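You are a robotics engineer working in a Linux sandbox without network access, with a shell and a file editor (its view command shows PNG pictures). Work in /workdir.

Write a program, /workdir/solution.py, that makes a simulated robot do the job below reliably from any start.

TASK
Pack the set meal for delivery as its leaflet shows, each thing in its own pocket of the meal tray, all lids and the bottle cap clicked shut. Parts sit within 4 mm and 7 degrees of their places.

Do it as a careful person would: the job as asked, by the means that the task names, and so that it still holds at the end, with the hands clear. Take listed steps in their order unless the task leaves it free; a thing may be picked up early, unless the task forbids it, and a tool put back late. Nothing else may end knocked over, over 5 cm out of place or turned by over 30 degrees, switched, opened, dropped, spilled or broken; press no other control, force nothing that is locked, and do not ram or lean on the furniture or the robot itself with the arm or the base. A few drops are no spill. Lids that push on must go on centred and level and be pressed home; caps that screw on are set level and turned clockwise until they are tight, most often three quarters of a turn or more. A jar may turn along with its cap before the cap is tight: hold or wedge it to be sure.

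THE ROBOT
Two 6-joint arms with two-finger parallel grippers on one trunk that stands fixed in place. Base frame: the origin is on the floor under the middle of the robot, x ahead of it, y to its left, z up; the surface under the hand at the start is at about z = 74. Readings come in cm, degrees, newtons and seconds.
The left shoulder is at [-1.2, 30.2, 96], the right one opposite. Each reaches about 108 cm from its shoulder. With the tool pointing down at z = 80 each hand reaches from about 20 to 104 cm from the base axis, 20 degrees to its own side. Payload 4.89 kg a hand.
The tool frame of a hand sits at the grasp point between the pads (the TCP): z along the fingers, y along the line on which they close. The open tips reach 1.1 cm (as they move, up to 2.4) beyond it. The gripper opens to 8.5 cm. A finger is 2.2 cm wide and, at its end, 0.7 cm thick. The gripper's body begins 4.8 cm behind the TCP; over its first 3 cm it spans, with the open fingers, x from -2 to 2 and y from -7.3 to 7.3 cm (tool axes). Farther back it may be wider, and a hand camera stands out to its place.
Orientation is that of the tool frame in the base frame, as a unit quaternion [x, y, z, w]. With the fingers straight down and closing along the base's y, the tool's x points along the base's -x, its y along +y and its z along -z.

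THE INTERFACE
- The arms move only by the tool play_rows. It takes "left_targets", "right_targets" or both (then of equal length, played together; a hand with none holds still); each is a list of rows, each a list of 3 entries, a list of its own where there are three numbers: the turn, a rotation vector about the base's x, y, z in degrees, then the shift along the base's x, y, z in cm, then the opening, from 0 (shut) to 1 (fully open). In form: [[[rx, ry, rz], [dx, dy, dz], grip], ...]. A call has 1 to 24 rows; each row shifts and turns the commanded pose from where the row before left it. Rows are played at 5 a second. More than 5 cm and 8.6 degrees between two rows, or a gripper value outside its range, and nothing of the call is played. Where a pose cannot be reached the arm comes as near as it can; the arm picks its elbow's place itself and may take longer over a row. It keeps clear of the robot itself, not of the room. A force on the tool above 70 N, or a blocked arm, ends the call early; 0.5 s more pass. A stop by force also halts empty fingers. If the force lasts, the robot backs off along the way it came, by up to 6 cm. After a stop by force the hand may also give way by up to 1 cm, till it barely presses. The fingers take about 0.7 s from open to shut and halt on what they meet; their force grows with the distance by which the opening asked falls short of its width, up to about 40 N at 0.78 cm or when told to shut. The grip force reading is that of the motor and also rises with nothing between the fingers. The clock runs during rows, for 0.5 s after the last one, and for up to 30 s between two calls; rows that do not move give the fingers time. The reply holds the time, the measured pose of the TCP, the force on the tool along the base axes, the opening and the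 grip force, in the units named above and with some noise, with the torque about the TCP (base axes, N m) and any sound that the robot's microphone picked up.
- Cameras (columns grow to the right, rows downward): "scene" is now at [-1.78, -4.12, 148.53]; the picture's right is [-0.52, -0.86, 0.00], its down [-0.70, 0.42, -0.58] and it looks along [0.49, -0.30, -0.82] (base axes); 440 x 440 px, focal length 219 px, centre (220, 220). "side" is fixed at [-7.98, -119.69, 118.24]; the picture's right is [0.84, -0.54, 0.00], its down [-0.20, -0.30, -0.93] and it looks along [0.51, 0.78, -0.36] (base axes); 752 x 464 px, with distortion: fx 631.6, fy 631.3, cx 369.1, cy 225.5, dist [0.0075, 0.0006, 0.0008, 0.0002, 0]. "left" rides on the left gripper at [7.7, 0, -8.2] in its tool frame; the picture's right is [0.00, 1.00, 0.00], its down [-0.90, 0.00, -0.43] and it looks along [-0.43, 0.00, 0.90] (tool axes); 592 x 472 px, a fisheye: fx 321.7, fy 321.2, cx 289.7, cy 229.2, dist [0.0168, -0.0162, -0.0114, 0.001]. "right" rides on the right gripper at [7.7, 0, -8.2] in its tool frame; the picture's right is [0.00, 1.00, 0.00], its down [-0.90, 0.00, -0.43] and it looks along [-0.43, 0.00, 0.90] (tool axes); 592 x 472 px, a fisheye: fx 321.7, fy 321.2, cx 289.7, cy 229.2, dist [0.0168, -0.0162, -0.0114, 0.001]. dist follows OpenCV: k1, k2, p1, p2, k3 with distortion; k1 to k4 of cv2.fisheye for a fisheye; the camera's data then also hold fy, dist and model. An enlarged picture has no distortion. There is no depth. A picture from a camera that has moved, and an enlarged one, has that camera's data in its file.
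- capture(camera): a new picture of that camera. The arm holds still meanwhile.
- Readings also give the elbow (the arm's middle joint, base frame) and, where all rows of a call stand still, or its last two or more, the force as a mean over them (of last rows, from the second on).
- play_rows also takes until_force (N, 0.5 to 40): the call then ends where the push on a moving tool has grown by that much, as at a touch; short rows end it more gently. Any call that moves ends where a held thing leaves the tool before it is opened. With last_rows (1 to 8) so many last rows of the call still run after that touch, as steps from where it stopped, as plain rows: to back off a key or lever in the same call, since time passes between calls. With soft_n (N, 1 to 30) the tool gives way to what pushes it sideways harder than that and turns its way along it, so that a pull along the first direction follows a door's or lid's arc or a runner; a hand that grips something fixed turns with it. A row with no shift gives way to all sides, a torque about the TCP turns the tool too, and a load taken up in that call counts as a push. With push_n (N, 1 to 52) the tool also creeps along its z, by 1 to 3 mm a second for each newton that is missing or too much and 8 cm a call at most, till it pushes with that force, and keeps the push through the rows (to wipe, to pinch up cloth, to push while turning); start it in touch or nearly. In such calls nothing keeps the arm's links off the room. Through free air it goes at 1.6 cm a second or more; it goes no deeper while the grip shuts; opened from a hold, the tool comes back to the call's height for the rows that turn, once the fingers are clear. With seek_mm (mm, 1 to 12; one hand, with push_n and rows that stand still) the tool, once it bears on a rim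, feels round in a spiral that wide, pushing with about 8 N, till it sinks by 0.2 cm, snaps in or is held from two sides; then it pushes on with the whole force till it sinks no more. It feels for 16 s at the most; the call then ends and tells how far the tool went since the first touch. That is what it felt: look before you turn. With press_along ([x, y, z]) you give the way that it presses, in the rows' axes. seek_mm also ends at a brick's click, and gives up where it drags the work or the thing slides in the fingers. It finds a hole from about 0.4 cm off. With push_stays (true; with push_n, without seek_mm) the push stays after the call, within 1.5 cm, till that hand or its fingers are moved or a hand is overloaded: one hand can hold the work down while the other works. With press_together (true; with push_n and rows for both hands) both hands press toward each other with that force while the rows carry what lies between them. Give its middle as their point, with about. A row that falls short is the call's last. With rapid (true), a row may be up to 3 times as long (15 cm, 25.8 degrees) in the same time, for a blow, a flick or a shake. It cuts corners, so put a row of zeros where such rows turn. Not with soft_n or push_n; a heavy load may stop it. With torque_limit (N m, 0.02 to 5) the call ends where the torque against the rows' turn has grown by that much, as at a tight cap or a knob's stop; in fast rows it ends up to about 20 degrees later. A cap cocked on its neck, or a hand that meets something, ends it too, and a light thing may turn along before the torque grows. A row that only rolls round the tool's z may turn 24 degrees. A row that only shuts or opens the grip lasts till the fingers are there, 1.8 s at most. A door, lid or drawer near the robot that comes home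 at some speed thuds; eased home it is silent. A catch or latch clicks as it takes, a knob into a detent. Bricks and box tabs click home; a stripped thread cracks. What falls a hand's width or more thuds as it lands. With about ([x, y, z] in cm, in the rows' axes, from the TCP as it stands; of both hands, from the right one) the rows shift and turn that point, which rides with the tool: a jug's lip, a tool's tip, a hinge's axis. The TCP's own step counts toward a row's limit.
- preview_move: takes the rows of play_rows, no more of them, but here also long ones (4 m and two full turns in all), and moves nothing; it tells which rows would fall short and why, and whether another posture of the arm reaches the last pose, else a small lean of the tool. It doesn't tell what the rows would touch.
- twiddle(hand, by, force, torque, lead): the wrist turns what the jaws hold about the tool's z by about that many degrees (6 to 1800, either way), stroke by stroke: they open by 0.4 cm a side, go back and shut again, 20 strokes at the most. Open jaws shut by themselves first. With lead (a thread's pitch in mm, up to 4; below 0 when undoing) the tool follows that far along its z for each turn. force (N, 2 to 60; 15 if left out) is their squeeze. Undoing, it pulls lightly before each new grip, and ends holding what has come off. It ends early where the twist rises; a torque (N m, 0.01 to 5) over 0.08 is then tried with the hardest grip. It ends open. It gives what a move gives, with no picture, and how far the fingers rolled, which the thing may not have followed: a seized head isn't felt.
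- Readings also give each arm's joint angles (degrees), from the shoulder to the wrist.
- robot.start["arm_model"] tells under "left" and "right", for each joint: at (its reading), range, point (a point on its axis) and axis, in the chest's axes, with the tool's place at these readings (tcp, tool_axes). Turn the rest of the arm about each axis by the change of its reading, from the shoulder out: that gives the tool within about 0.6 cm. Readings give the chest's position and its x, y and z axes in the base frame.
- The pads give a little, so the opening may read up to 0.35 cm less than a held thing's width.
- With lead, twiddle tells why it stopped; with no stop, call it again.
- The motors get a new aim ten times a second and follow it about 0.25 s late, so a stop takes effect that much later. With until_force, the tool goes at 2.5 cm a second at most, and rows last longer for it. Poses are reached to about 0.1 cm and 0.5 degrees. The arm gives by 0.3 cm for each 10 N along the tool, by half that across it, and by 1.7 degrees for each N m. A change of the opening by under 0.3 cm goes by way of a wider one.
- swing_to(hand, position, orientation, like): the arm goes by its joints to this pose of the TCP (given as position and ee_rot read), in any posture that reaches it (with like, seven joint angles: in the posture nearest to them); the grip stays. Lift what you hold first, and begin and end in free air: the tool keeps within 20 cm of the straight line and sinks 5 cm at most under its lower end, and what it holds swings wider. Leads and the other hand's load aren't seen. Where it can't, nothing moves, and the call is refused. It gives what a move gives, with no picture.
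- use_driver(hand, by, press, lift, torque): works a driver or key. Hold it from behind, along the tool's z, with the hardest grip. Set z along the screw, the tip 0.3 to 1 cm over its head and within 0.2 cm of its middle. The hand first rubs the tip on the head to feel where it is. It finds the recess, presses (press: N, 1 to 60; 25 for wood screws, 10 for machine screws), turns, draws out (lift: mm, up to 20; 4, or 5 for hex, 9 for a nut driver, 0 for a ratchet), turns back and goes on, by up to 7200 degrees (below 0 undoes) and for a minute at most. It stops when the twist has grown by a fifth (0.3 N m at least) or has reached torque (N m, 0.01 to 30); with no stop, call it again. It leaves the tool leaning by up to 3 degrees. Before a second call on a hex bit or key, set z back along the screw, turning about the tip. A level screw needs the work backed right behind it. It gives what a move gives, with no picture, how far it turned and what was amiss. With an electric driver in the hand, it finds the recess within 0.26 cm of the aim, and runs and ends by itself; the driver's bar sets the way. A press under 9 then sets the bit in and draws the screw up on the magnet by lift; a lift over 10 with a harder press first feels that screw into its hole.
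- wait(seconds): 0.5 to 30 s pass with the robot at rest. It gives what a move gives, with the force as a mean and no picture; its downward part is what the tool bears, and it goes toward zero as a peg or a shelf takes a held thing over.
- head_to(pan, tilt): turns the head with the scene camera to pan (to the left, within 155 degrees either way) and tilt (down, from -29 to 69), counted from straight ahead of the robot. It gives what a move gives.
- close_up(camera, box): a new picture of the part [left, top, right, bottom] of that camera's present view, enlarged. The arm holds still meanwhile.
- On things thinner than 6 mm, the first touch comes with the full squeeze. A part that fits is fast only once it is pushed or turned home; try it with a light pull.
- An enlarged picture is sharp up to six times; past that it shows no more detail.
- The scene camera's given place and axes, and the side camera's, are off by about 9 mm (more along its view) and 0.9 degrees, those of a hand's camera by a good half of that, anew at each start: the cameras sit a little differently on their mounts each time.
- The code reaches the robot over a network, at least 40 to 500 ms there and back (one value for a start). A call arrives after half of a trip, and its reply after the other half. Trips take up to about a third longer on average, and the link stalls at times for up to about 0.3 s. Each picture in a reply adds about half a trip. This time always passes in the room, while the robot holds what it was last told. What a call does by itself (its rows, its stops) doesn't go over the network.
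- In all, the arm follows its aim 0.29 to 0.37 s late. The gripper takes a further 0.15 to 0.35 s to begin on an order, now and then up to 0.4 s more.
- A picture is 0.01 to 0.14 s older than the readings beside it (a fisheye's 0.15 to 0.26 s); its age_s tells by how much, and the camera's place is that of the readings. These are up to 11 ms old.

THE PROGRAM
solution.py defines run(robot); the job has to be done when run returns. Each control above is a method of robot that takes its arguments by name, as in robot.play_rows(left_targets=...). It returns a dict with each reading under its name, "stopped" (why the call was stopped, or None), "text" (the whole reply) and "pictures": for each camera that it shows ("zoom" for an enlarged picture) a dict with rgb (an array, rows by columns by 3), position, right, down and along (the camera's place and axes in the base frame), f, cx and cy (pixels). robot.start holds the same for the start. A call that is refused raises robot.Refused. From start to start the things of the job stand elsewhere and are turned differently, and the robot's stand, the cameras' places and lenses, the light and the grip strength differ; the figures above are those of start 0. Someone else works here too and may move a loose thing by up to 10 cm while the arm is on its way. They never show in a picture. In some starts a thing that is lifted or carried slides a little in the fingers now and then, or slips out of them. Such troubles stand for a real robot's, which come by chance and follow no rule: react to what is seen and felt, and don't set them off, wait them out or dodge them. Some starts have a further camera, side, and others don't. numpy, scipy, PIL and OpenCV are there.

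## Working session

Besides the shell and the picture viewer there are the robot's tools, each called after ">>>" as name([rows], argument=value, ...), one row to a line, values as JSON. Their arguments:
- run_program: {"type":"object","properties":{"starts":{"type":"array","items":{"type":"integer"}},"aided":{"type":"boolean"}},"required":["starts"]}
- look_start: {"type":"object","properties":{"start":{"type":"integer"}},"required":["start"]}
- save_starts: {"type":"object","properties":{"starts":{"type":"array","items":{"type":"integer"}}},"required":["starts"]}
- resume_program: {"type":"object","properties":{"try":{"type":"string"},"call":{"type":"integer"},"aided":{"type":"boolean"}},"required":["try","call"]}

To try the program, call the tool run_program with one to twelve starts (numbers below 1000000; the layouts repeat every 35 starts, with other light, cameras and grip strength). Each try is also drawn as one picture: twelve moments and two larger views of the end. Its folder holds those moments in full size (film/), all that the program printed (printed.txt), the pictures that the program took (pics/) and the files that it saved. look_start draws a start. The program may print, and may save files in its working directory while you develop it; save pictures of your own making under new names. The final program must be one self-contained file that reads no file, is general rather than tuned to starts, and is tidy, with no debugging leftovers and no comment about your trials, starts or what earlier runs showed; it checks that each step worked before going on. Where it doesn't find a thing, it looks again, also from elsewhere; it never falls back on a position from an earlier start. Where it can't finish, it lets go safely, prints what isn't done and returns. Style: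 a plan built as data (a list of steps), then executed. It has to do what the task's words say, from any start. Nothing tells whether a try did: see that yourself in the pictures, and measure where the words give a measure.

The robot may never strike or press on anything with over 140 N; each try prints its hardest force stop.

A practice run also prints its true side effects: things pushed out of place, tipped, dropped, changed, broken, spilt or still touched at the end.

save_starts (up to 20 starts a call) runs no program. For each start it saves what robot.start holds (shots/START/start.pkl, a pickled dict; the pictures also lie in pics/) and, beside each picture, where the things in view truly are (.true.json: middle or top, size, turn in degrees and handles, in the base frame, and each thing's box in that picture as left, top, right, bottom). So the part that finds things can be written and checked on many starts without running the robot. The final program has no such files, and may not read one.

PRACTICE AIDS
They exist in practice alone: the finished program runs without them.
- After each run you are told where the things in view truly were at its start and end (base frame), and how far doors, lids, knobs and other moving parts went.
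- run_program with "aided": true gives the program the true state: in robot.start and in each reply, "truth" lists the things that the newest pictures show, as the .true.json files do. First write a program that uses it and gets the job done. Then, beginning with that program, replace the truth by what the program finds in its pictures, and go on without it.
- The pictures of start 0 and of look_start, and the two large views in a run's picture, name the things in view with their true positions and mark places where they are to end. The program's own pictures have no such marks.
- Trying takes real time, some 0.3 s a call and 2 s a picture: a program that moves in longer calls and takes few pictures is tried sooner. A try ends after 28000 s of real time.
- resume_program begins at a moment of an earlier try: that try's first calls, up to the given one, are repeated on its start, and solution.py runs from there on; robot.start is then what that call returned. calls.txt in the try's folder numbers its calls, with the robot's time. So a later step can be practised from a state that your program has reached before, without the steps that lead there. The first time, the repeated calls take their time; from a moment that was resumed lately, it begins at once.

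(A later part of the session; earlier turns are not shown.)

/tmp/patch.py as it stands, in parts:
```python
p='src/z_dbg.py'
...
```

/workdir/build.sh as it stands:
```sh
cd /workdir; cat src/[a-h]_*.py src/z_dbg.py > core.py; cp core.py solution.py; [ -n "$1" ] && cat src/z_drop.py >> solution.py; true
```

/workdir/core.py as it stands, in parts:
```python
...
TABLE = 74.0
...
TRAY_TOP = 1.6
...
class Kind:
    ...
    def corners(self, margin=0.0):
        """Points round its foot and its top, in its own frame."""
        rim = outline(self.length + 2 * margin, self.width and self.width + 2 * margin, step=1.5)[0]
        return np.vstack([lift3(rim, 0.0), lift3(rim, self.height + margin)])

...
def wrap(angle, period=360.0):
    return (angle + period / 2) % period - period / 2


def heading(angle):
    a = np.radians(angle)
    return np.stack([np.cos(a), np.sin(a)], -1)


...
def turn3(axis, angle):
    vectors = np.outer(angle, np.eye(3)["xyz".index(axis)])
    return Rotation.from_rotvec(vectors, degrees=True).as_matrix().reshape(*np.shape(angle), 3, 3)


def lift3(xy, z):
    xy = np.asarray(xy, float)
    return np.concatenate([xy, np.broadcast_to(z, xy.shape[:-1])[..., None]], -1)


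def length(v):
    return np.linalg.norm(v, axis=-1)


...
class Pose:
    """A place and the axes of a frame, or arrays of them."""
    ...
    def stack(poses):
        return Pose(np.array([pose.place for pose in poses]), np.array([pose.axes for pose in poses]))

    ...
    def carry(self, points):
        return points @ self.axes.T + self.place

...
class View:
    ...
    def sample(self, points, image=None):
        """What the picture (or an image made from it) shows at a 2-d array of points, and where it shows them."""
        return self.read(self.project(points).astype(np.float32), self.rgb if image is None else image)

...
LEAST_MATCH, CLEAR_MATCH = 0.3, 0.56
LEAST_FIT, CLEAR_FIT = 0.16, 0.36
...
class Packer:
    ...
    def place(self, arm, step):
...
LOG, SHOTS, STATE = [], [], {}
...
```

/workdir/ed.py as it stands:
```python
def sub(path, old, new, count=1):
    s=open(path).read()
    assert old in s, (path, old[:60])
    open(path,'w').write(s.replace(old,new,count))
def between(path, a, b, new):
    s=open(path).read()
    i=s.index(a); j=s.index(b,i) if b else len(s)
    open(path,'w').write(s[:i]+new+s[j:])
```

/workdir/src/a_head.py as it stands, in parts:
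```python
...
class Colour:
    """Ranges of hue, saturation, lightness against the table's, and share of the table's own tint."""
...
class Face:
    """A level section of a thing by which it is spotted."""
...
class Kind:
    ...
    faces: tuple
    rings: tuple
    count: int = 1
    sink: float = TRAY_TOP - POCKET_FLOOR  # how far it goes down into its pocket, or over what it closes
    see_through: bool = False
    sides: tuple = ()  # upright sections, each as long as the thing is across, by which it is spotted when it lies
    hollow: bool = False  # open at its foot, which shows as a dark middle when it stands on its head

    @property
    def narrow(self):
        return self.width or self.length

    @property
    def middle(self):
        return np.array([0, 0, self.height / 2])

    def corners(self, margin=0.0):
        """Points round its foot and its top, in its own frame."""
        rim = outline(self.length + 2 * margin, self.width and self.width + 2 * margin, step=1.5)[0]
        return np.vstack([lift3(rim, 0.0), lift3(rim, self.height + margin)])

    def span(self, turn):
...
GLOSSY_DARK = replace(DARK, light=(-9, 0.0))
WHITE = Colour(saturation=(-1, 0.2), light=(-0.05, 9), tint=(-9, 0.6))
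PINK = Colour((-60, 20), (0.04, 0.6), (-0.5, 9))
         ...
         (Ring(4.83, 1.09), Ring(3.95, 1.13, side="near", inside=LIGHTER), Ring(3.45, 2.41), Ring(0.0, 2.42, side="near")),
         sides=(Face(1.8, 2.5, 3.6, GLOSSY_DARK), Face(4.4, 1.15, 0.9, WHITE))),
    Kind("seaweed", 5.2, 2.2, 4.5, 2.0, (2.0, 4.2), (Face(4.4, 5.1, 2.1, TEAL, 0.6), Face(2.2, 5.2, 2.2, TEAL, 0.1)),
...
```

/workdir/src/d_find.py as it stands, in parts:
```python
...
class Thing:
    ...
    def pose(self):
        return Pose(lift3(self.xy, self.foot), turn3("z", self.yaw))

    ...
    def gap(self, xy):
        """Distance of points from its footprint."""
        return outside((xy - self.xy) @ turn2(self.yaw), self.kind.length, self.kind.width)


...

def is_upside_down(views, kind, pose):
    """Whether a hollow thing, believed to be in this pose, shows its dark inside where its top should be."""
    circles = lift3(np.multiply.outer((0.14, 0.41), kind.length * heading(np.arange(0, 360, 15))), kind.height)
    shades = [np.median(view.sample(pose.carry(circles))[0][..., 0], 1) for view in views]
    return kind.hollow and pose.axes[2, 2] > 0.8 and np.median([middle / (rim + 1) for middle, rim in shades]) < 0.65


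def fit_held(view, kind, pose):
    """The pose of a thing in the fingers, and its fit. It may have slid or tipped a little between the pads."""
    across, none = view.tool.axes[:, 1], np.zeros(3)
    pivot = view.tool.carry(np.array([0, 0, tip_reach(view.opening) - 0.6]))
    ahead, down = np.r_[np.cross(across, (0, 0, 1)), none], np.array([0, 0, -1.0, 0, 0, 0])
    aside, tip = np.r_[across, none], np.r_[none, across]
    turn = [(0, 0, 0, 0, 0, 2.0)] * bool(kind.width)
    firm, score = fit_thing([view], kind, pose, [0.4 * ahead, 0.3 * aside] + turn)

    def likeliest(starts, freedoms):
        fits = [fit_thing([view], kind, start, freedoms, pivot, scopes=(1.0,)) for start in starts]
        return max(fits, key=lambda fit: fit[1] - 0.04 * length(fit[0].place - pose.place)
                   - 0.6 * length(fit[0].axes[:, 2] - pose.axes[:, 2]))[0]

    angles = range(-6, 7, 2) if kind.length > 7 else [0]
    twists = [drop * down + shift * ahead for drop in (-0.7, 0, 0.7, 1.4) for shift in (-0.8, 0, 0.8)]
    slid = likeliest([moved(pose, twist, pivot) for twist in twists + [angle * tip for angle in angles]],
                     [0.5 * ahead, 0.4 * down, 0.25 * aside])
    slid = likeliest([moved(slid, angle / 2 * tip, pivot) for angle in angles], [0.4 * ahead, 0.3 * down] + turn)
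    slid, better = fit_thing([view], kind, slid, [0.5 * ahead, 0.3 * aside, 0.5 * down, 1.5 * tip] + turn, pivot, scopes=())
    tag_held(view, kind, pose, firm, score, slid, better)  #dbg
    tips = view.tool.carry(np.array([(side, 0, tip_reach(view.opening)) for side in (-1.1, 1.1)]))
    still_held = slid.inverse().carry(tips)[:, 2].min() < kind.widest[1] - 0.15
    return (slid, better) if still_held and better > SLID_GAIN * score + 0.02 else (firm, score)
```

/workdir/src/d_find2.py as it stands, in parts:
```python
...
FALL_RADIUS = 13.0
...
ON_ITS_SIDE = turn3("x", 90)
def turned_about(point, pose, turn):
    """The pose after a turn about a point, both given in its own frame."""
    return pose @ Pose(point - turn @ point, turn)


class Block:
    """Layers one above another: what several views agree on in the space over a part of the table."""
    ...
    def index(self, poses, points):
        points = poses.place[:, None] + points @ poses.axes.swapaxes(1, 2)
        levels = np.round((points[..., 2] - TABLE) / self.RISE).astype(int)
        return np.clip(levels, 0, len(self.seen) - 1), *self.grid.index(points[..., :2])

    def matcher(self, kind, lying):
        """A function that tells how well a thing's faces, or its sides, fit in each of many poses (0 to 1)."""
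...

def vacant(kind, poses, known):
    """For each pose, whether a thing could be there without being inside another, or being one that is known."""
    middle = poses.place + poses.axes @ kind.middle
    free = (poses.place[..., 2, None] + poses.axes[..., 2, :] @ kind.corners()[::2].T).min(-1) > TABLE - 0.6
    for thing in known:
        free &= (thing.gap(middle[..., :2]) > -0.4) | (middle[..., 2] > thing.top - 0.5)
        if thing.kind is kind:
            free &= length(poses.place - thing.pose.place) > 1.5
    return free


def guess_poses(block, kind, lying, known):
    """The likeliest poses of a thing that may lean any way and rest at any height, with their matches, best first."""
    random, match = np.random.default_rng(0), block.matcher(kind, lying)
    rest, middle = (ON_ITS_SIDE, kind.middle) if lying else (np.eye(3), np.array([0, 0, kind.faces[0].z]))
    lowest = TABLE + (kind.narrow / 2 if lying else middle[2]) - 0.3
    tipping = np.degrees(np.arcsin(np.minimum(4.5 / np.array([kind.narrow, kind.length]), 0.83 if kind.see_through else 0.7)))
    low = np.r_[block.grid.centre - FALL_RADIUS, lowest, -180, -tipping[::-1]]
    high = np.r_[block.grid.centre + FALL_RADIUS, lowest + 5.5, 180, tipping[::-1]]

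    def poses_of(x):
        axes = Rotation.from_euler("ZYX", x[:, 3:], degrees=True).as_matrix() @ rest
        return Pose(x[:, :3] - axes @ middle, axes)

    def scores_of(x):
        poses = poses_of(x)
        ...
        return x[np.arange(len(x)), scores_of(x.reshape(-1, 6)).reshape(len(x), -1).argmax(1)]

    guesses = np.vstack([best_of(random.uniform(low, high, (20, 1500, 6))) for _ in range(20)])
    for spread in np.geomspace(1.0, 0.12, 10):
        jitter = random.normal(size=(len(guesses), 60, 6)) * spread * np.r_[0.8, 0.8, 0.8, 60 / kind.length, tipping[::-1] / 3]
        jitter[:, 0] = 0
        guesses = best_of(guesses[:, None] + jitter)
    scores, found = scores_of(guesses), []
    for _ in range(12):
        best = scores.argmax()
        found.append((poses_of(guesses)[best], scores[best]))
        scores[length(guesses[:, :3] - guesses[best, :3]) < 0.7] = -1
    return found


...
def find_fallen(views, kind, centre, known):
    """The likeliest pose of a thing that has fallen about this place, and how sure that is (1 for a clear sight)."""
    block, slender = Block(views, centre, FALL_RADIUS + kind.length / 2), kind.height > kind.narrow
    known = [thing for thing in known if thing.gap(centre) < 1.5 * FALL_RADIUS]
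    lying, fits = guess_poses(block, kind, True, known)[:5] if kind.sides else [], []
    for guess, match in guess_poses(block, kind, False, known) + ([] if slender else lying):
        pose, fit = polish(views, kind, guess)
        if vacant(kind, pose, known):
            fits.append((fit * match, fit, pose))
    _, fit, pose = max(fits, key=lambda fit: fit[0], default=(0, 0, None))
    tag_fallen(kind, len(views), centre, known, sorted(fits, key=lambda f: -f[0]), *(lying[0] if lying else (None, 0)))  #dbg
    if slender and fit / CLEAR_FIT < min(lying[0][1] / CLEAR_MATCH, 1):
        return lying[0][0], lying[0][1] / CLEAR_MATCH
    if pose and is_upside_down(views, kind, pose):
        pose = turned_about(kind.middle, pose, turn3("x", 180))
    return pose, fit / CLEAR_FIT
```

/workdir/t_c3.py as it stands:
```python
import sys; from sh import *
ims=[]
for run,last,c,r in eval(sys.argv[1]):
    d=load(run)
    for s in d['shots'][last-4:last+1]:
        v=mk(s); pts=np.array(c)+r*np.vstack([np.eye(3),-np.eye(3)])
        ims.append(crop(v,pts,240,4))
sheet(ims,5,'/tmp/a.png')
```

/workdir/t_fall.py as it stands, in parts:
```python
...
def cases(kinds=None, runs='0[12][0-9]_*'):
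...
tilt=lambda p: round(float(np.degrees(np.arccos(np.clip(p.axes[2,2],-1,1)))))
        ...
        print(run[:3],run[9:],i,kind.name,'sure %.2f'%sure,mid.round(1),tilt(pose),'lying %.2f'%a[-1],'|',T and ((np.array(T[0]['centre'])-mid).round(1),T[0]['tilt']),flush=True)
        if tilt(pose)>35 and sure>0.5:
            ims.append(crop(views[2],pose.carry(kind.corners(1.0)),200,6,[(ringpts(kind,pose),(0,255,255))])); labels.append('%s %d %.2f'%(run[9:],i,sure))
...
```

```bash
cd /workdir && python - <<'E'
from ed import *
between('src/d_find2.py','def vacant','def guess_poses','''def possible(kind, poses, known):
    """For each pose, whether a thing could rest so: not steeply high up, not inside another, and not as one that is known."""
    middle, upness = poses.place + poses.axes @ kind.middle, np.abs(poses.axes[..., 2, 2])
    lowest = (poses.place[..., 2, None] + poses.axes[..., 2, :] @ kind.corners()[::2].T).min(-1) - TABLE
    free = (lowest > -0.6) & ((lowest < TRAY_TOP + 0.6) | (upness > 0.82) | (upness < 0.35))
    for thing in known:
        free &= (thing.gap(middle[..., :2]) > -0.4) | (middle[..., 2] > thing.top - 0.5)
        if thing.kind is kind:
            free &= length(poses.place - thing.pose.place) > 1.5
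    return free


''')
sub('src/d_find2.py','vacant(','possible(',9)
sub('src/d_find2.py','for _ in range(12):','for _ in range(16):')
between('src/d_find.py','def is_upside_down','def fit_held','''def shows_hollow(views, kind, pose):
    """Whether a thing that is believed to be in this pose shows a dull inside where its top should be."""
    circles = pose.carry(lift3(np.multiply.outer((0.14, 0.41), kind.length * heading(np.arange(0, 360, 15))), kind.height))
    facing = [view for view in views if (view.place - pose.place) @ pose.axes[:, 2] > 0.25 * length(view.place - pose.place)]
    reds = [np.median(view.sample(circles)[0] @ (1, -1, 0), 1).clip(1) for view in facing]
    return kind.hollow and 2 * sum(middle < 0.7 * rim for middle, rim in reds) > len(reds)


''')
sub('src/d_find2.py','is_upside_down','shows_hollow')
E
sed -i 's/vacant/possible/g' t_*.py; sh build.sh; (OPENBLAS_NUM_THREADS=1 timeout 560 python t_fall.py "kimchi,radish,carrot,spinach,beans,cap,seaweed,soy" '0[12][0-9]_*' 1 > /tmp/o1.txt 2>&1 &  OPENBLAS_NUM_THREADS=1 timeout 560 python t_fall.py "cup lid,yoghurt" > /tmp/o2.txt 2>&1; wait); cat /tmp/o1.txt /tmp/o2.txt | grep -v '107 2.. cap' | sed 's/array//g; s/lying 0.00//' | cut -c1-110
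```

```text
016 38 21 kimchi sure 1.53 [ 61.3 -35.5  77.4] 1 lying 0.54 | (([0.1, 0.1, 0.1]), 0)
016 38 93 cap sure 1.02 [ 34.  -68.2  74.7] 17 lying 0.64 | []
016 42 35 beans sure 1.33 [68.  -6.5 77.5] 2 lying 0.51 | (([-0.,  0.,  0.]), 0)
016 42 127 soy sure 1.59 [42.  16.3 76.6] 0 lying 0.60 | (([-0.1, -0. , -0.1]), 0)
016 42 136 seaweed sure 1.06 [ 51.6 -15.5  74.8] 91 lying 0.59 | (([-0. ,  0.2,  0.3]), 90)
016 43 23 radish sure 0.72 [ 54.6 -39.1  77.1] 49 lying 0.52 | (([ 0.1, -0. ,  0.1]), 54)
016 43 194 soy sure 0.93 [ 37.8 -57.7  77.4] 120 lying 0.52 | (([ 5.6, -7.3, -0.6]), 89)
016 43 237 seaweed sure 1.18 [ 40.  -67.6  77.8] 37 lying 0.70 | (([-0.4, -0.3, -1.2]), 68)
016 47 29 beans sure 0.18 [ 38.1 -27.5  76.9] 60 lying 0.52 | (([ 5.1,  9. , -1. ]), 0)
016 47 112 cap sure 1.13 [ 41.7 -57.9  74.7] 177 lying 0.61 | []
016 47 124 cap sure 1.14 [ 42.  -57.3  74.7] 177 lying 0.62 | []
016 47 134 cap sure 1.11 [ 41.3 -58.   74.7] 179 lying 0.61 | []
016 47 144 cap sure 0.69 [ 41.7 -57.6  74.4] 162 lying 0.62 | []
016 47 156 cap sure 0.68 [ 41.8 -57.9  74.5] 157 lying 0.63 | []
016 47 195 cap sure 1.08 [ 41.6 -57.9  74.7] 179 lying 0.62 | []
016 47 223 cap sure 1.13 [ 43.6 -57.8  74.7] 179 lying 0.62 | []
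016 47 237 cap sure 0.92 [ 41.3 -57.8  74.8] 179 lying 0.62 | []
016 47 247 cap sure 0.91 [ 41.5 -57.9  74.7] 179 lying 0.62 | []
020 78 23 radish sure 1.47 [ 43.2 -37.7  77.5] 2 lying 0.52 | (([-0.,  0.,  0.]), 0)
022 106 93 seaweed sure 1.04 [ 52.7 -17.2  76.2] 1 lying 0.44 | (([-0.,  0., -0.]), 0)
022 106 108 cap sure 1.69 [ 57.7 -10.7  74.8] 3 lying 0.62 | []
022 106 114 cap sure 1.67 [ 57.7 -10.7  74.8] 3 lying 0.60 | []
022 106 120 cap sure 1.75 [ 57.7 -10.7  74.8] 2 lying 0.62 | []
022 106 126 cap sure 1.69 [ 57.7 -10.7  74.8] 2 lying 0.61 | []
022 107 37 carrot sure 1.49 [58.9 18.4 75.9] 0 lying 0.56 | (([-0. , -0.1,  0. ]), 0)
022 107 126 seaweed sure 1.01 [ 63.2 -19.9  76.2] 5 lying 0.44 | (([-0. , -0.3, -0. ]), 0)
022 107 135 cap sure 1.32 [ 67.4 -19.4  74.8] 178 lying 0.63 | []
022 107 151 cap sure 1.49 [ 65.8 -21.5  74.8] 179 lying 0.63 | []
016 38 50 cup lid sure 1.28 [ 54.7 -46.1  77.8] 41  | []
016 40 47 cup lid sure 1.03 [ 66.3 -20.1  74.4] 3  | (([0.1, 0.1, 0.1]), 0)
016 41 47 cup lid sure 1.18 [ 67.2 -30.4  76.7] 56  | []
016 42 49 cup lid sure 1.03 [64.7 21.9 75.1] 17  | []
016 42 60 cup lid sure 1.23 [61.4 13.6 76.9] 48  | []
016 43 68 cup lid sure 0.82 [ 60.7 -59.3  77.3] 9  | []
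016 43 74 cup lid sure 0.67 [ 60.6 -59.2  77.1] 17  | []
016 43 80 cup lid sure 0.67 [ 60.4 -59.   77. ] 22  | []
016 43 86 cup lid sure 0.62 [ 60.4 -58.9  76.9] 24  | []
016 43 92 cup lid sure 0.64 [ 60.5 -59.   77. ] 21  | []
016 47 56 cup lid sure 0.55 [ 68.8 -29.7  78.5] 69  | (([-11.5,   6.2,  -1.8]), 60)
020 76 70 yoghurt sure 1.47 [ 62.  -13.8  77.8] 4 lying 0.38 | (([ 0.2,  0.2, -0.1]), 0)
022 106 57 cup lid sure 1.16 [64.1 27.7 74.4] 2  | (([-0. ,  0. ,  0.1]), 0)
022 106 81 yoghurt sure 1.99 [80.1 41.5 77.8] 0 lying 0.21 | (([ 0. ,  0. , -0.1]), 0)
022 107 49 cup lid sure 0.94 [72.4 18.4 74.3] 4  | (([ 0. , -0.1,  0.2]), 0)
022 107 64 cup lid sure 1.01 [68.8 24.  74.3] 5  | []
022 107 73 cup lid sure 1.05 [ 82.2 -11.5  78.2] 25  | (([-0. , -0.1,  0. ]), 27)
022 107 114 yoghurt sure 1.56 [78.6 31.3 77.7] 4 lying 0.33 | (([ 0. ,  0.1, -0. ]), 0)
022 110 46 cup lid sure 1.01 [ 68.5 -52.9  74.4] 4  | (([-0. ,  0.1,  0.1]), 0)
022 110 55 cup lid sure 1.12 [ 65.3 -64.8  76.6] 54  | (([-0. ,  0.1,  0. ]), 53)
022 110 73 cup lid sure 0.50 [ 42.7 -57.5  77. ] 41  | []
022 110 78 cup lid sure 0.54 [ 61.5 -65.4  78.1] 16  | []
022 110 83 cup lid sure 0.50 [ 45.8 -57.5  75.3] 26  | []
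022 110 88 cup lid sure 0.81 [ 77.2 -89.1  76.5] 71  | []
022 110 199 yoghurt sure 1.48 [ 35.3 -51.4  77.8] 0 lying 0.53 | (([-0.1,  0.1, -0.1]), 0)
022 114 48 cup lid sure 1.06 [74.3 33.3 74.4] 3  | []
022 114 106 yoghurt sure 1.49 [99.8 24.5 77.8] 2 lying 0.39 | (([-0. , -0. , -0.1]), 0)
022 116 92 cup lid sure 0.98 [62.5  4.6 76. ] 3  | (([-0. , -0.1,  0.1]), 0)
022 117 246 yoghurt sure 1.35 [59.9 -5.2 77.8] 4 lying 0.22 | (([-0.1,  0.3, -0.1]), 0)
022 117 252 yoghurt sure 1.25 [ 50.6 -18.7  77.8] 4 lying 0.62 | (([-0.2,  0.3, -0.1]), 0)
```

```bash
cd /workdir && OPENBLAS_NUM_THREADS=1 python t_c3.py "(('022_start110',88,(77.2,-89.1,76.5),5.5),('016_start43',194,(43.4,-65,76.8),4.5),('016_start43',194,(37.8,-57.7,77.4),4.5),('016_start41',47,(67.2,-30.4,76.7),4.5))"; grep -h "fallen #194" runs/016_start43/log.txt | cut -c1-100
```

```text
  fallen #194 soy about [ 41.61 -59.19] [(0.42, 0.18, [54.6, -69.1, 76.6], 47), (0.49, 0.15, [44.6, 
```

View /tmp/a.png

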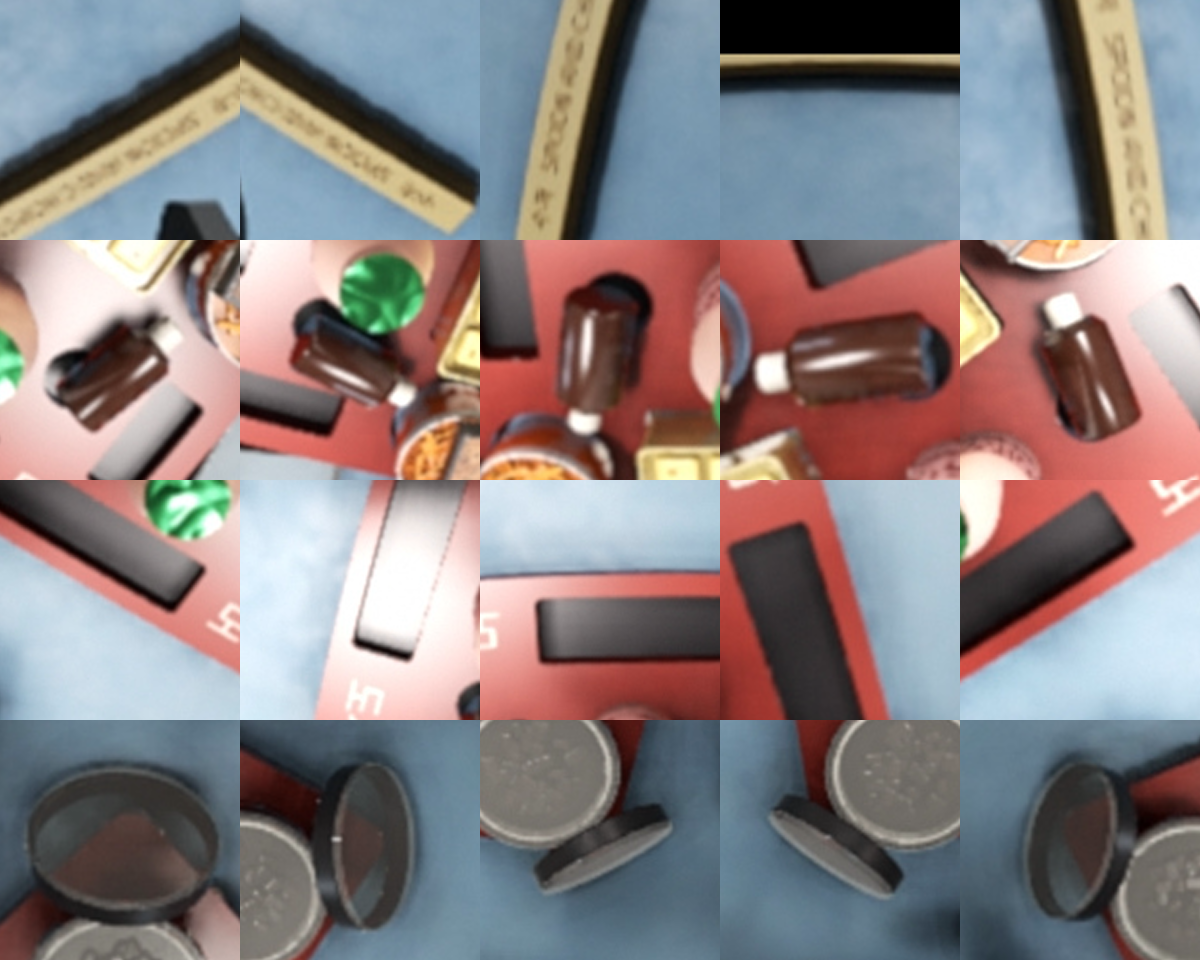

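```bash
cd /workdir && python - <<'E'
from ed import *
sub('src/d_find2.py','''    free = (lowest > -0.6) & ((lowest < TRAY_TOP + 0.6) | (upness > 0.82) | (upness < 0.35))
''','''    free = (lowest > -0.6) & np.where(upness < 0.4, bool(kind.sides), (upness > 0.82) | (lowest < TRAY_TOP + 0.6))
''')
sub('src/a_head.py','sides=(Face(1.8, 2.5, 3.6, GLOSSY_DARK), Face','sides=(Face(1.8, 2.5, 3.6, BROWN), Face')
sub('src/a_head.py','''WHITE = Colour(''','''BROWN = replace(GLOSSY_DARK, saturation=(-1, 0.7))
WHITE = Colour(''')
sub('src/d_find2.py','''    lying, fits = guess_poses(block, kind, True, known)[:5] if kind.sides else [], []
    for guess, match in guess_poses(block, kind, False, known) + ([] if slender else lying):
''','''    guesses, fits = guess_poses(block, kind, False, known), []
    lying = guess_poses(block, kind, True, known)[:3] if kind.sides else []
    if not slender:
        guesses += [(turned_about(kind.middle, pose, turn), match) for pose, match in lying for turn in turn3("y", range(0, 360, 45))]
    for guess, match in guesses:
''')
sub('src/d_find2.py','''    if slender and fit / CLEAR_FIT < min(lying[0][1] / CLEAR_MATCH, 1):''','''    if slender and fit / CLEAR_FIT < lying[0][1] / CLEAR_MATCH:''')
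E
sed -i 's/if tilt(pose)>35 and sure>0.5:/if 35<tilt(pose)<150 and sure>0.5:/' t_fall.py
sh build.sh; (OPENBLAS_NUM_THREADS=1 timeout 560 python t_fall.py "cap" '0[12][0-9]_*' 1 > /tmp/o1.txt 2>&1 &  OPENBLAS_NUM_THREADS=1 timeout 560 python t_fall.py "kimchi,radish,carrot,spinach,beans,seaweed,soy" > /tmp/o2.txt 2>&1; wait); cat /tmp/o1.txt /tmp/o2.txt | grep -v '107 2.. cap' | sed 's/array//g; s/lying 0.00//' | cut -c1-110
```

```text
016 38 93 cap sure 1.02 [ 34.  -68.2  74.7] 17 lying 0.64 | []
016 47 112 cap sure 1.13 [ 41.7 -57.9  74.7] 177 lying 0.61 | []
016 47 124 cap sure 1.14 [ 42.  -57.3  74.7] 177 lying 0.62 | []
016 47 134 cap sure 1.11 [ 41.3 -58.   74.7] 179 lying 0.61 | []
016 47 144 cap sure 0.69 [ 41.7 -57.6  74.4] 162 lying 0.62 | []
016 47 156 cap sure 0.68 [ 41.8 -57.9  74.5] 157 lying 0.63 | []
016 47 195 cap sure 1.08 [ 41.6 -57.9  74.7] 179 lying 0.62 | []
016 47 223 cap sure 1.13 [ 43.6 -57.8  74.7] 179 lying 0.62 | []
016 47 237 cap sure 0.92 [ 41.3 -57.8  74.8] 179 lying 0.62 | []
016 47 247 cap sure 0.91 [ 41.5 -57.9  74.7] 179 lying 0.62 | []
022 106 108 cap sure 1.69 [ 57.7 -10.7  74.8] 3 lying 0.62 | []
022 106 114 cap sure 1.67 [ 57.7 -10.7  74.8] 3 lying 0.60 | []
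022 106 120 cap sure 1.75 [ 57.7 -10.7  74.8] 2 lying 0.62 | []
022 106 126 cap sure 1.69 [ 57.7 -10.7  74.8] 2 lying 0.61 | []
022 107 135 cap sure 1.32 [ 67.4 -19.4  74.8] 178 lying 0.64 | []
022 107 151 cap sure 1.49 [ 65.8 -21.5  74.8] 179 lying 0.63 | []
022 107 161 cap sure 1.44 [ 65.9 -21.4  74.8] 179 lying 0.62 | []
022 107 167 cap sure 1.50 [ 56.2 -24.   74.8] 177 lying 0.61 | []
022 107 177 cap sure 1.57 [ 65.9 -21.5  74.8] 179 lying 0.62 | []
022 107 184 cap sure 1.33 [ 65.7 -21.7  74.7] 179 lying 0.63 | []
022 107 194 cap sure 1.47 [ 67.9 -21.4  74.8] 179 lying 0.62 | []
016 38 21 kimchi sure 1.53 [ 61.3 -35.5  77.4] 1 lying 0.54 | (([0.1, 0.1, 0.1]), 0)
016 42 35 beans sure 1.33 [68.  -6.5 77.5] 2 lying 0.51 | (([-0.,  0.,  0.]), 0)
016 42 127 soy sure 1.59 [42.  16.3 76.6] 0 lying 0.59 | (([-0.1, -0. , -0.1]), 0)
016 42 136 seaweed sure 1.06 [ 51.6 -15.5  74.8] 91 lying 0.59 | (([-0. ,  0.2,  0.3]), 90)
016 43 23 radish sure 0.72 [ 54.6 -39.1  77.1] 49 lying 0.52 | (([ 0.1, -0. ,  0.1]), 54)
016 43 194 soy sure 1.00 [ 51.4 -48.3  77.9] 60 lying 0.56 | (([ -8. , -16.7,  -1.1]), 89)
016 43 237 seaweed sure 1.26 [ 39.6 -68.   76.3] 111 lying 0.70 | (([0. , 0.1, 0.3]), 68)
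016 47 29 beans sure 0.20 [ 37.7 -29.1  76.5] 131 lying 0.52 | (([ 5.5, 10.6, -0.6]), 0)
020 78 23 radish sure 1.47 [ 43.2 -37.7  77.5] 2 lying 0.52 | (([-0.,  0.,  0.]), 0)
022 106 93 seaweed sure 1.04 [ 52.7 -17.2  76.2] 1 lying 0.44 | (([-0.,  0., -0.]), 0)
022 107 37 carrot sure 1.49 [58.9 18.4 75.9] 0 lying 0.55 | (([-0. , -0.1,  0. ]), 0)
022 107 126 seaweed sure 1.01 [ 63.2 -19.9  76.2] 5 lying 0.44 | (([-0. , -0.3, -0. ]), 0)
022 110 208 soy sure 1.37 [ 35.7 -29.4  76.6] 1 lying 0.40 | (([-0.1,  0. , -0.1]), 0)
022 114 118 seaweed sure 0.85 [ 87.4 -19.8  77.1] 30 lying 0.38 | (([-0. , -0.3,  0.1]), 29)
022 114 228 seaweed sure 0.99 [ 87.7 -24.3  76. ] 3 lying 0.40 | (([-0.2, -0.1,  0.2]), 0)
022 116 39 beans sure 1.15 [73.4 -1.3 77. ] 75 lying 0.53 | (([-0.1, -0.1,  0. ]), 75)
022 116 206 soy sure 1.62 [52.7  0.2 76.6] 0 lying 0.58 | (([-0. , -0. , -0.1]), 0)
022 117 26 spinach sure 1.12 [ 57.7 -18.1  76.4] 85 lying 0.60 | (([-0. ,  0.1, -0. ]), 84)
022 117 145 beans sure 1.27 [ 48.4 -42.2  76.9] 19 lying 0.50 | (([-0.1,  0.1,  0. ]), 19)
022 117 156 carrot sure 1.46 [ 29.9 -20.5  75.9] 0 lying 0.54 | (([-0. ,  0.1,  0. ]), 0)
```

```bash
cd /workdir && python - <<'E'
from ed import *
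sub('src/d_find2.py','''(middle[..., 2] > thing.top - 0.5)''','''(middle[..., 2] - min(kind.height, kind.narrow) / 2 > thing.top - 1.0)''')
E
sh build.sh; cat > t_lid2.py <<'E'
from t_fall import *
for run,i,kind,shots,centre,known,T in cases(['soy'],'016_start43'):
    views=[mk(s) for s in shots]; c=np.array(T[0]['centre'])
    block=Block(views,centre,FALL_RADIUS+kind.length/2)
    A=turn3('z',np.arange(0,360,3))@ON_ITS_SIDE; P=Pose(c-A@kind.middle,A)
    s=block.matcher(kind,True)(P); p=P[s.argmax()]; print('true',s.max(),[block.matcher(replace(kind,sides=(f,)),True)(Pose.stack([p])) for f in kind.sides], [block.matcher(replace(kind,sides=(replace(f,crisp=1),)),True)(Pose.stack([p])) for f in kind.sides])
    for z in (1,2,3,4.4): print(block.colours[block.index(Pose.stack([p]),np.array([[0,0,z],[0.5,0,z],[-0.5,0,z]]))].round(2).tolist())
    print([(round(float(s),2),g.carry(kind.middle).round(1).tolist(),tilt(g)) for g,s in guess_poses(block,kind,True,known)[:5]])
for run,i,kind,shots,centre,known,T in cases(['cap'],'016_start38'):
    views=[mk(s) for s in shots]; find_fallen(views,kind,centre,known)
    print([(round(a/b,2),round(b,2),tilt(p),p.carry(kind.middle).round(1).tolist()) for a,b,p in STATE['last'][4][:8]])
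E
OPENBLAS_NUM_THREADS=1 python t_lid2.py
```

```text
true 0.3002431486260513 [array([0.38]), array([0.24])] [array([0.29]), array([0.13])]
[[[0.3799999952316284, -0.14000000059604645, -1.0299999713897705, -1.5800000429153442], [0.38999998569488525, -0.11999999731779099, -1.2000000476837158, -1.5499999523162842], [0.2800000011920929, -0.09000000357627869, -0.6499999761581421, -1.1200000047683716]]]
[[[0.3199999928474426, -0.10999999940395355, -0.8399999737739563, -1.3300000429153442], [0.3700000047683716, -0.10999999940395355, -1.190000057220459, -1.5], [0.25999999046325684, -0.07999999821186066, -0.5899999737739563, -1.0499999523162842]]]
[[[0.23999999463558197, -0.07000000029802322, -0.6299999952316284, -0.9599999785423279], [0.3499999940395355, -0.14000000059604645, -1.0800000429153442, -1.4900000095367432], [0.20000000298023224, -0.029999999329447746, -0.46000000834465027, -0.7599999904632568]]]
[[[0.019999999552965164, -0.009999999776482582, 0.05000000074505806, -0.10999999940395355], [0.07000000029802322, -0.029999999329447746, -0.15000000596046448, -0.30000001192092896], [0.2800000011920929, -0.029999999329447746, -0.25999999046325684, -1.0199999809265137]]]
[(0.56, [51.4, -48.3, 77.9], 60), (0.55, [50.2, -51.0, 77.6], 61), (0.55, [49.3, -52.9, 77.6], 60), (0.54, [51.0, -49.5, 77.3], 60), (0.54, [49.7, -52.3, 77.1], 60)]
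true 0.2880750766918052 [array([0.37]), array([0.22])] [array([0.28]), array([0.14])]
[[[0.30000001192092896, -0.10000000149011612, -0.7699999809265137, -1.2200000286102295], [0.4000000059604645, -0.11999999731779099, -1.2200000286102295, -1.6100000143051147], [0.3100000023841858, -0.10000000149011612, -0.7599999904632568, -1.2599999904632568]]]
[[[0.2800000011920929, -0.10000000149011612, -0.7699999809265137, -1.159999966621399], [0.36000001430511475, -0.14000000059604645, -1.100000023841858, -1.5099999904632568], [0.23000000417232513, -0.05000000074505806, -0.5600000023841858, -0.9100000262260437]]]
[[[0.2199999988079071, -0.07000000029802322, -0.5899999737739563, -0.8999999761581421], [0.3100000023841858, -0.11999999731779099, -0.9900000095367432, -1.2799999713897705], [0.1899999976158142, -0.029999999329447746, -0.4699999988079071, -0.7300000190734863]]]
[[[0.07000000029802322, -0.029999999329447746, -0.09000000357627869, -0.28999999165534973], [0.10000000149011612, -0.03999999910593033, -0.25, -0.4300000071525574], [0.1599999964237213, -0.029999999329447746, -0.12999999523162842, -0.5899999737739563]]]
[(0.54, [50.1, -51.1, 77.6], 60), (0.54, [49.1, -53.8, 76.8], 59), (0.52, [49.0, -53.2, 77.5], 60), (0.51, [49.5, -52.5, 77.2], 59), (0.5, [38.4, -69.5, 75.9], 120)]
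true 0.31548155730117344 [array([0.37]), array([0.27])] [array([0.22]), array([0.24])]
[[[0.1899999976158142, -0.05000000074505806, -0.8899999856948853, -0.7699999809265137], [0.30000001192092896, -0.09000000357627869, -1.2599999904632568, -1.2100000381469727], [0.30000001192092896, -0.09000000357627869, -1.2000000476837158, -1.190000057220459]]]
[[[0.23000000417232513, -0.05999999865889549, -0.949999988079071, -0.9200000166893005], [0.33000001311302185, -0.10999999940395355, -1.340000033378601, -1.3300000429153442], [0.2800000011920929, -0.07000000029802322, -1.0800000429153442, -1.100000023841858]]]
[[[0.20000000298023224, -0.05000000074505806, -0.8799999952316284, -0.8100000023841858], [0.25999999046325684, -0.07999999821186066, -1.100000023841858, -1.0399999618530273], [0.23999999463558197, -0.03999999910593033, -0.9700000286102295, -0.8799999952316284]]]
[[[0.009999999776482582, -0.009999999776482582, 0.029999999329447746, -0.05000000074505806], [0.17000000178813934, -0.03999999910593033, -0.5699999928474426, -0.6600000262260437], [0.09000000357627869, -0.019999999552965164, -0.25, -0.3499999940395355]]]
[(0.49, [44.8, -76.1, 77.5], 59), (0.49, [45.0, -76.1, 78.2], 119), (0.47, [37.8, -79.8, 76.5], 59), (0.45, [35.9, -74.5, 75.8], 120), (0.45, [36.4, -80.0, 75.7], 121)]
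[(np.float64(0.82), 0.37, 17, [34.0, -68.2, 74.7]), (np.float64(0.83), 0.34, 16, [34.0, -68.2, 74.6]), (np.float64(0.64), 0.44, 87, [34.1, -68.4, 74.5]), (np.float64(0.64), 0.42, 82, [34.2, -68.2, 74.8]), (np.float64(0.64), 0.35, 101, [34.3, -68.2, 75.0]), (np.float64(0.64), 0.25, 101, [34.7, -67.3, 75.1]), (np.float64(0.64), 0.25, 74, [34.7, -67.6, 75.3]), (np.float64(0.64), 0.25, 108, [34.4, -68.0, 74.8])]
```

```bash
cd /workdir && python - <<'E'
from ed import *
sub('src/a_head.py','saturation=(-1, 0.7))','saturation=(-1, 0.5))')
sub('src/a_head.py','''    @property
    def middle(self):''','''    @property
    def slender(self):
        return self.height > self.narrow

    @property
    def middle(self):''')
sub('src/d_find2.py','''    tipping = np.degrees(np.arcsin(np.minimum(4.5 / np.array([kind.narrow, kind.length]), 0.83 if kind.see_through else 0.7)))
''','''    steepest = 0.83 if kind.see_through else 0.4 if lying and kind.slender else 0.7
    tipping = np.degrees(np.arcsin(np.minimum(4.5 / np.array([kind.narrow, kind.length]), steepest)))
''')
sub('src/d_find2.py','''    block, slender = Block(views, centre, FALL_RADIUS + kind.length / 2), kind.height > kind.narrow
''','''    block = Block(views, centre, FALL_RADIUS + kind.length / 2)
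''')
sub('src/d_find2.py','if not slender','if not kind.slender')
sub('src/d_find2.py','if slender and','if kind.slender and')
sub('src/d_find2.py','''        if possible(kind, pose, known):
            fits.append((fit * match, fit, pose))''','''        slope = wrap(np.degrees(np.arccos(pose.axes[2, 2].clip(-1, 1))), 90)
        if possible(kind, pose, known):
            fits.append((fit * match * np.exp(-(slope / (14 * kind.length)) ** 2), fit, pose))''')
E
sh build.sh; (OPENBLAS_NUM_THREADS=1 timeout 560 python t_fall.py "cap" '016_*' 1 > /tmp/o1.txt 2>&1 &  OPENBLAS_NUM_THREADS=1 timeout 560 python t_fall.py "radish,seaweed,soy,yoghurt" > /tmp/o2.txt 2>&1; wait); cat /tmp/o1.txt /tmp/o2.txt | grep -v '107 2.. cap' | sed 's/array//g; s/lying 0.00//' | cut -c1-110
```

```text
016 38 93 cap sure 1.21 [ 34.1 -68.4  74.5] 87 lying 0.64 | []
016 47 112 cap sure 1.13 [ 41.7 -57.9  74.7] 177 lying 0.61 | []
016 47 124 cap sure 1.14 [ 42.  -57.3  74.7] 177 lying 0.62 | []
016 47 134 cap sure 1.11 [ 41.3 -58.   74.7] 179 lying 0.61 | []
016 47 144 cap sure 0.99 [ 41.5 -57.7  74.5] 86 lying 0.62 | []
016 47 156 cap sure 0.91 [ 41.4 -57.8  74.5] 82 lying 0.63 | []
016 47 195 cap sure 1.08 [ 41.6 -57.9  74.7] 179 lying 0.62 | []
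016 47 223 cap sure 1.13 [ 43.6 -57.8  74.7] 179 lying 0.62 | []
016 47 237 cap sure 0.92 [ 41.3 -57.8  74.8] 179 lying 0.62 | []
016 47 247 cap sure 0.91 [ 41.5 -57.9  74.7] 179 lying 0.62 | []
016 42 127 soy sure 1.59 [42.  16.3 76.6] 0 lying 0.33 | (([-0.1, -0. , -0.1]), 0)
016 42 136 seaweed sure 1.06 [ 51.6 -15.5  74.8] 90 lying 0.59 | (([-0. ,  0.2,  0.3]), 90)
016 43 23 radish sure 0.72 [ 54.6 -39.1  77.1] 49 lying 0.52 | (([ 0.1, -0. ,  0.1]), 54)
016 43 194 soy sure 0.88 [ 43.4 -65.2  77.2] 95 lying 0.49 | (([-0. ,  0.2, -0.4]), 89)
016 43 237 seaweed sure 1.26 [ 39.6 -68.   76.4] 112 lying 0.70 | (([-0. ,  0.1,  0.2]), 68)
020 76 70 yoghurt sure 1.47 [ 62.  -13.8  77.8] 4 lying 0.29 | (([ 0.2,  0.2, -0.1]), 0)
020 78 23 radish sure 1.47 [ 43.2 -37.7  77.5] 2 lying 0.52 | (([-0.,  0.,  0.]), 0)
022 106 81 yoghurt sure 1.99 [80.1 41.5 77.8] 0 lying 0.21 | (([ 0. ,  0. , -0.1]), 0)
022 106 93 seaweed sure 1.04 [ 52.7 -17.2  76.2] 1 lying 0.35 | (([-0.,  0., -0.]), 0)
022 107 114 yoghurt sure 1.56 [78.6 31.3 77.7] 4 lying 0.24 | (([ 0. ,  0.1, -0. ]), 0)
022 107 126 seaweed sure 1.01 [ 63.2 -19.9  76.2] 5 lying 0.38 | (([-0. , -0.3, -0. ]), 0)
022 110 199 yoghurt sure 1.48 [ 35.3 -51.4  77.8] 0 lying 0.35 | (([-0.1,  0.1, -0.1]), 0)
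022 110 208 soy sure 1.37 [ 35.7 -29.4  76.6] 1 lying 0.28 | (([-0.1,  0. , -0.1]), 0)
022 114 106 yoghurt sure 1.49 [99.8 24.5 77.8] 2 lying 0.32 | (([-0. , -0. , -0.1]), 0)
022 114 118 seaweed sure 0.85 [ 87.4 -19.8  77.1] 30 lying 0.31 | (([-0. , -0.3,  0.1]), 29)
022 114 228 seaweed sure 0.99 [ 87.7 -24.3  76. ] 3 lying 0.33 | (([-0.2, -0.1,  0.2]), 0)
022 116 206 soy sure 1.62 [52.7  0.2 76.6] 0 lying 0.32 | (([-0. , -0. , -0.1]), 0)
022 117 246 yoghurt sure 1.35 [59.9 -5.2 77.8] 4 lying 0.19 | (([-0.1,  0.3, -0.1]), 0)
022 117 252 yoghurt sure 1.25 [ 50.6 -18.7  77.8] 4 lying 0.40 | (([-0.2,  0.3, -0.1]), 0)
```

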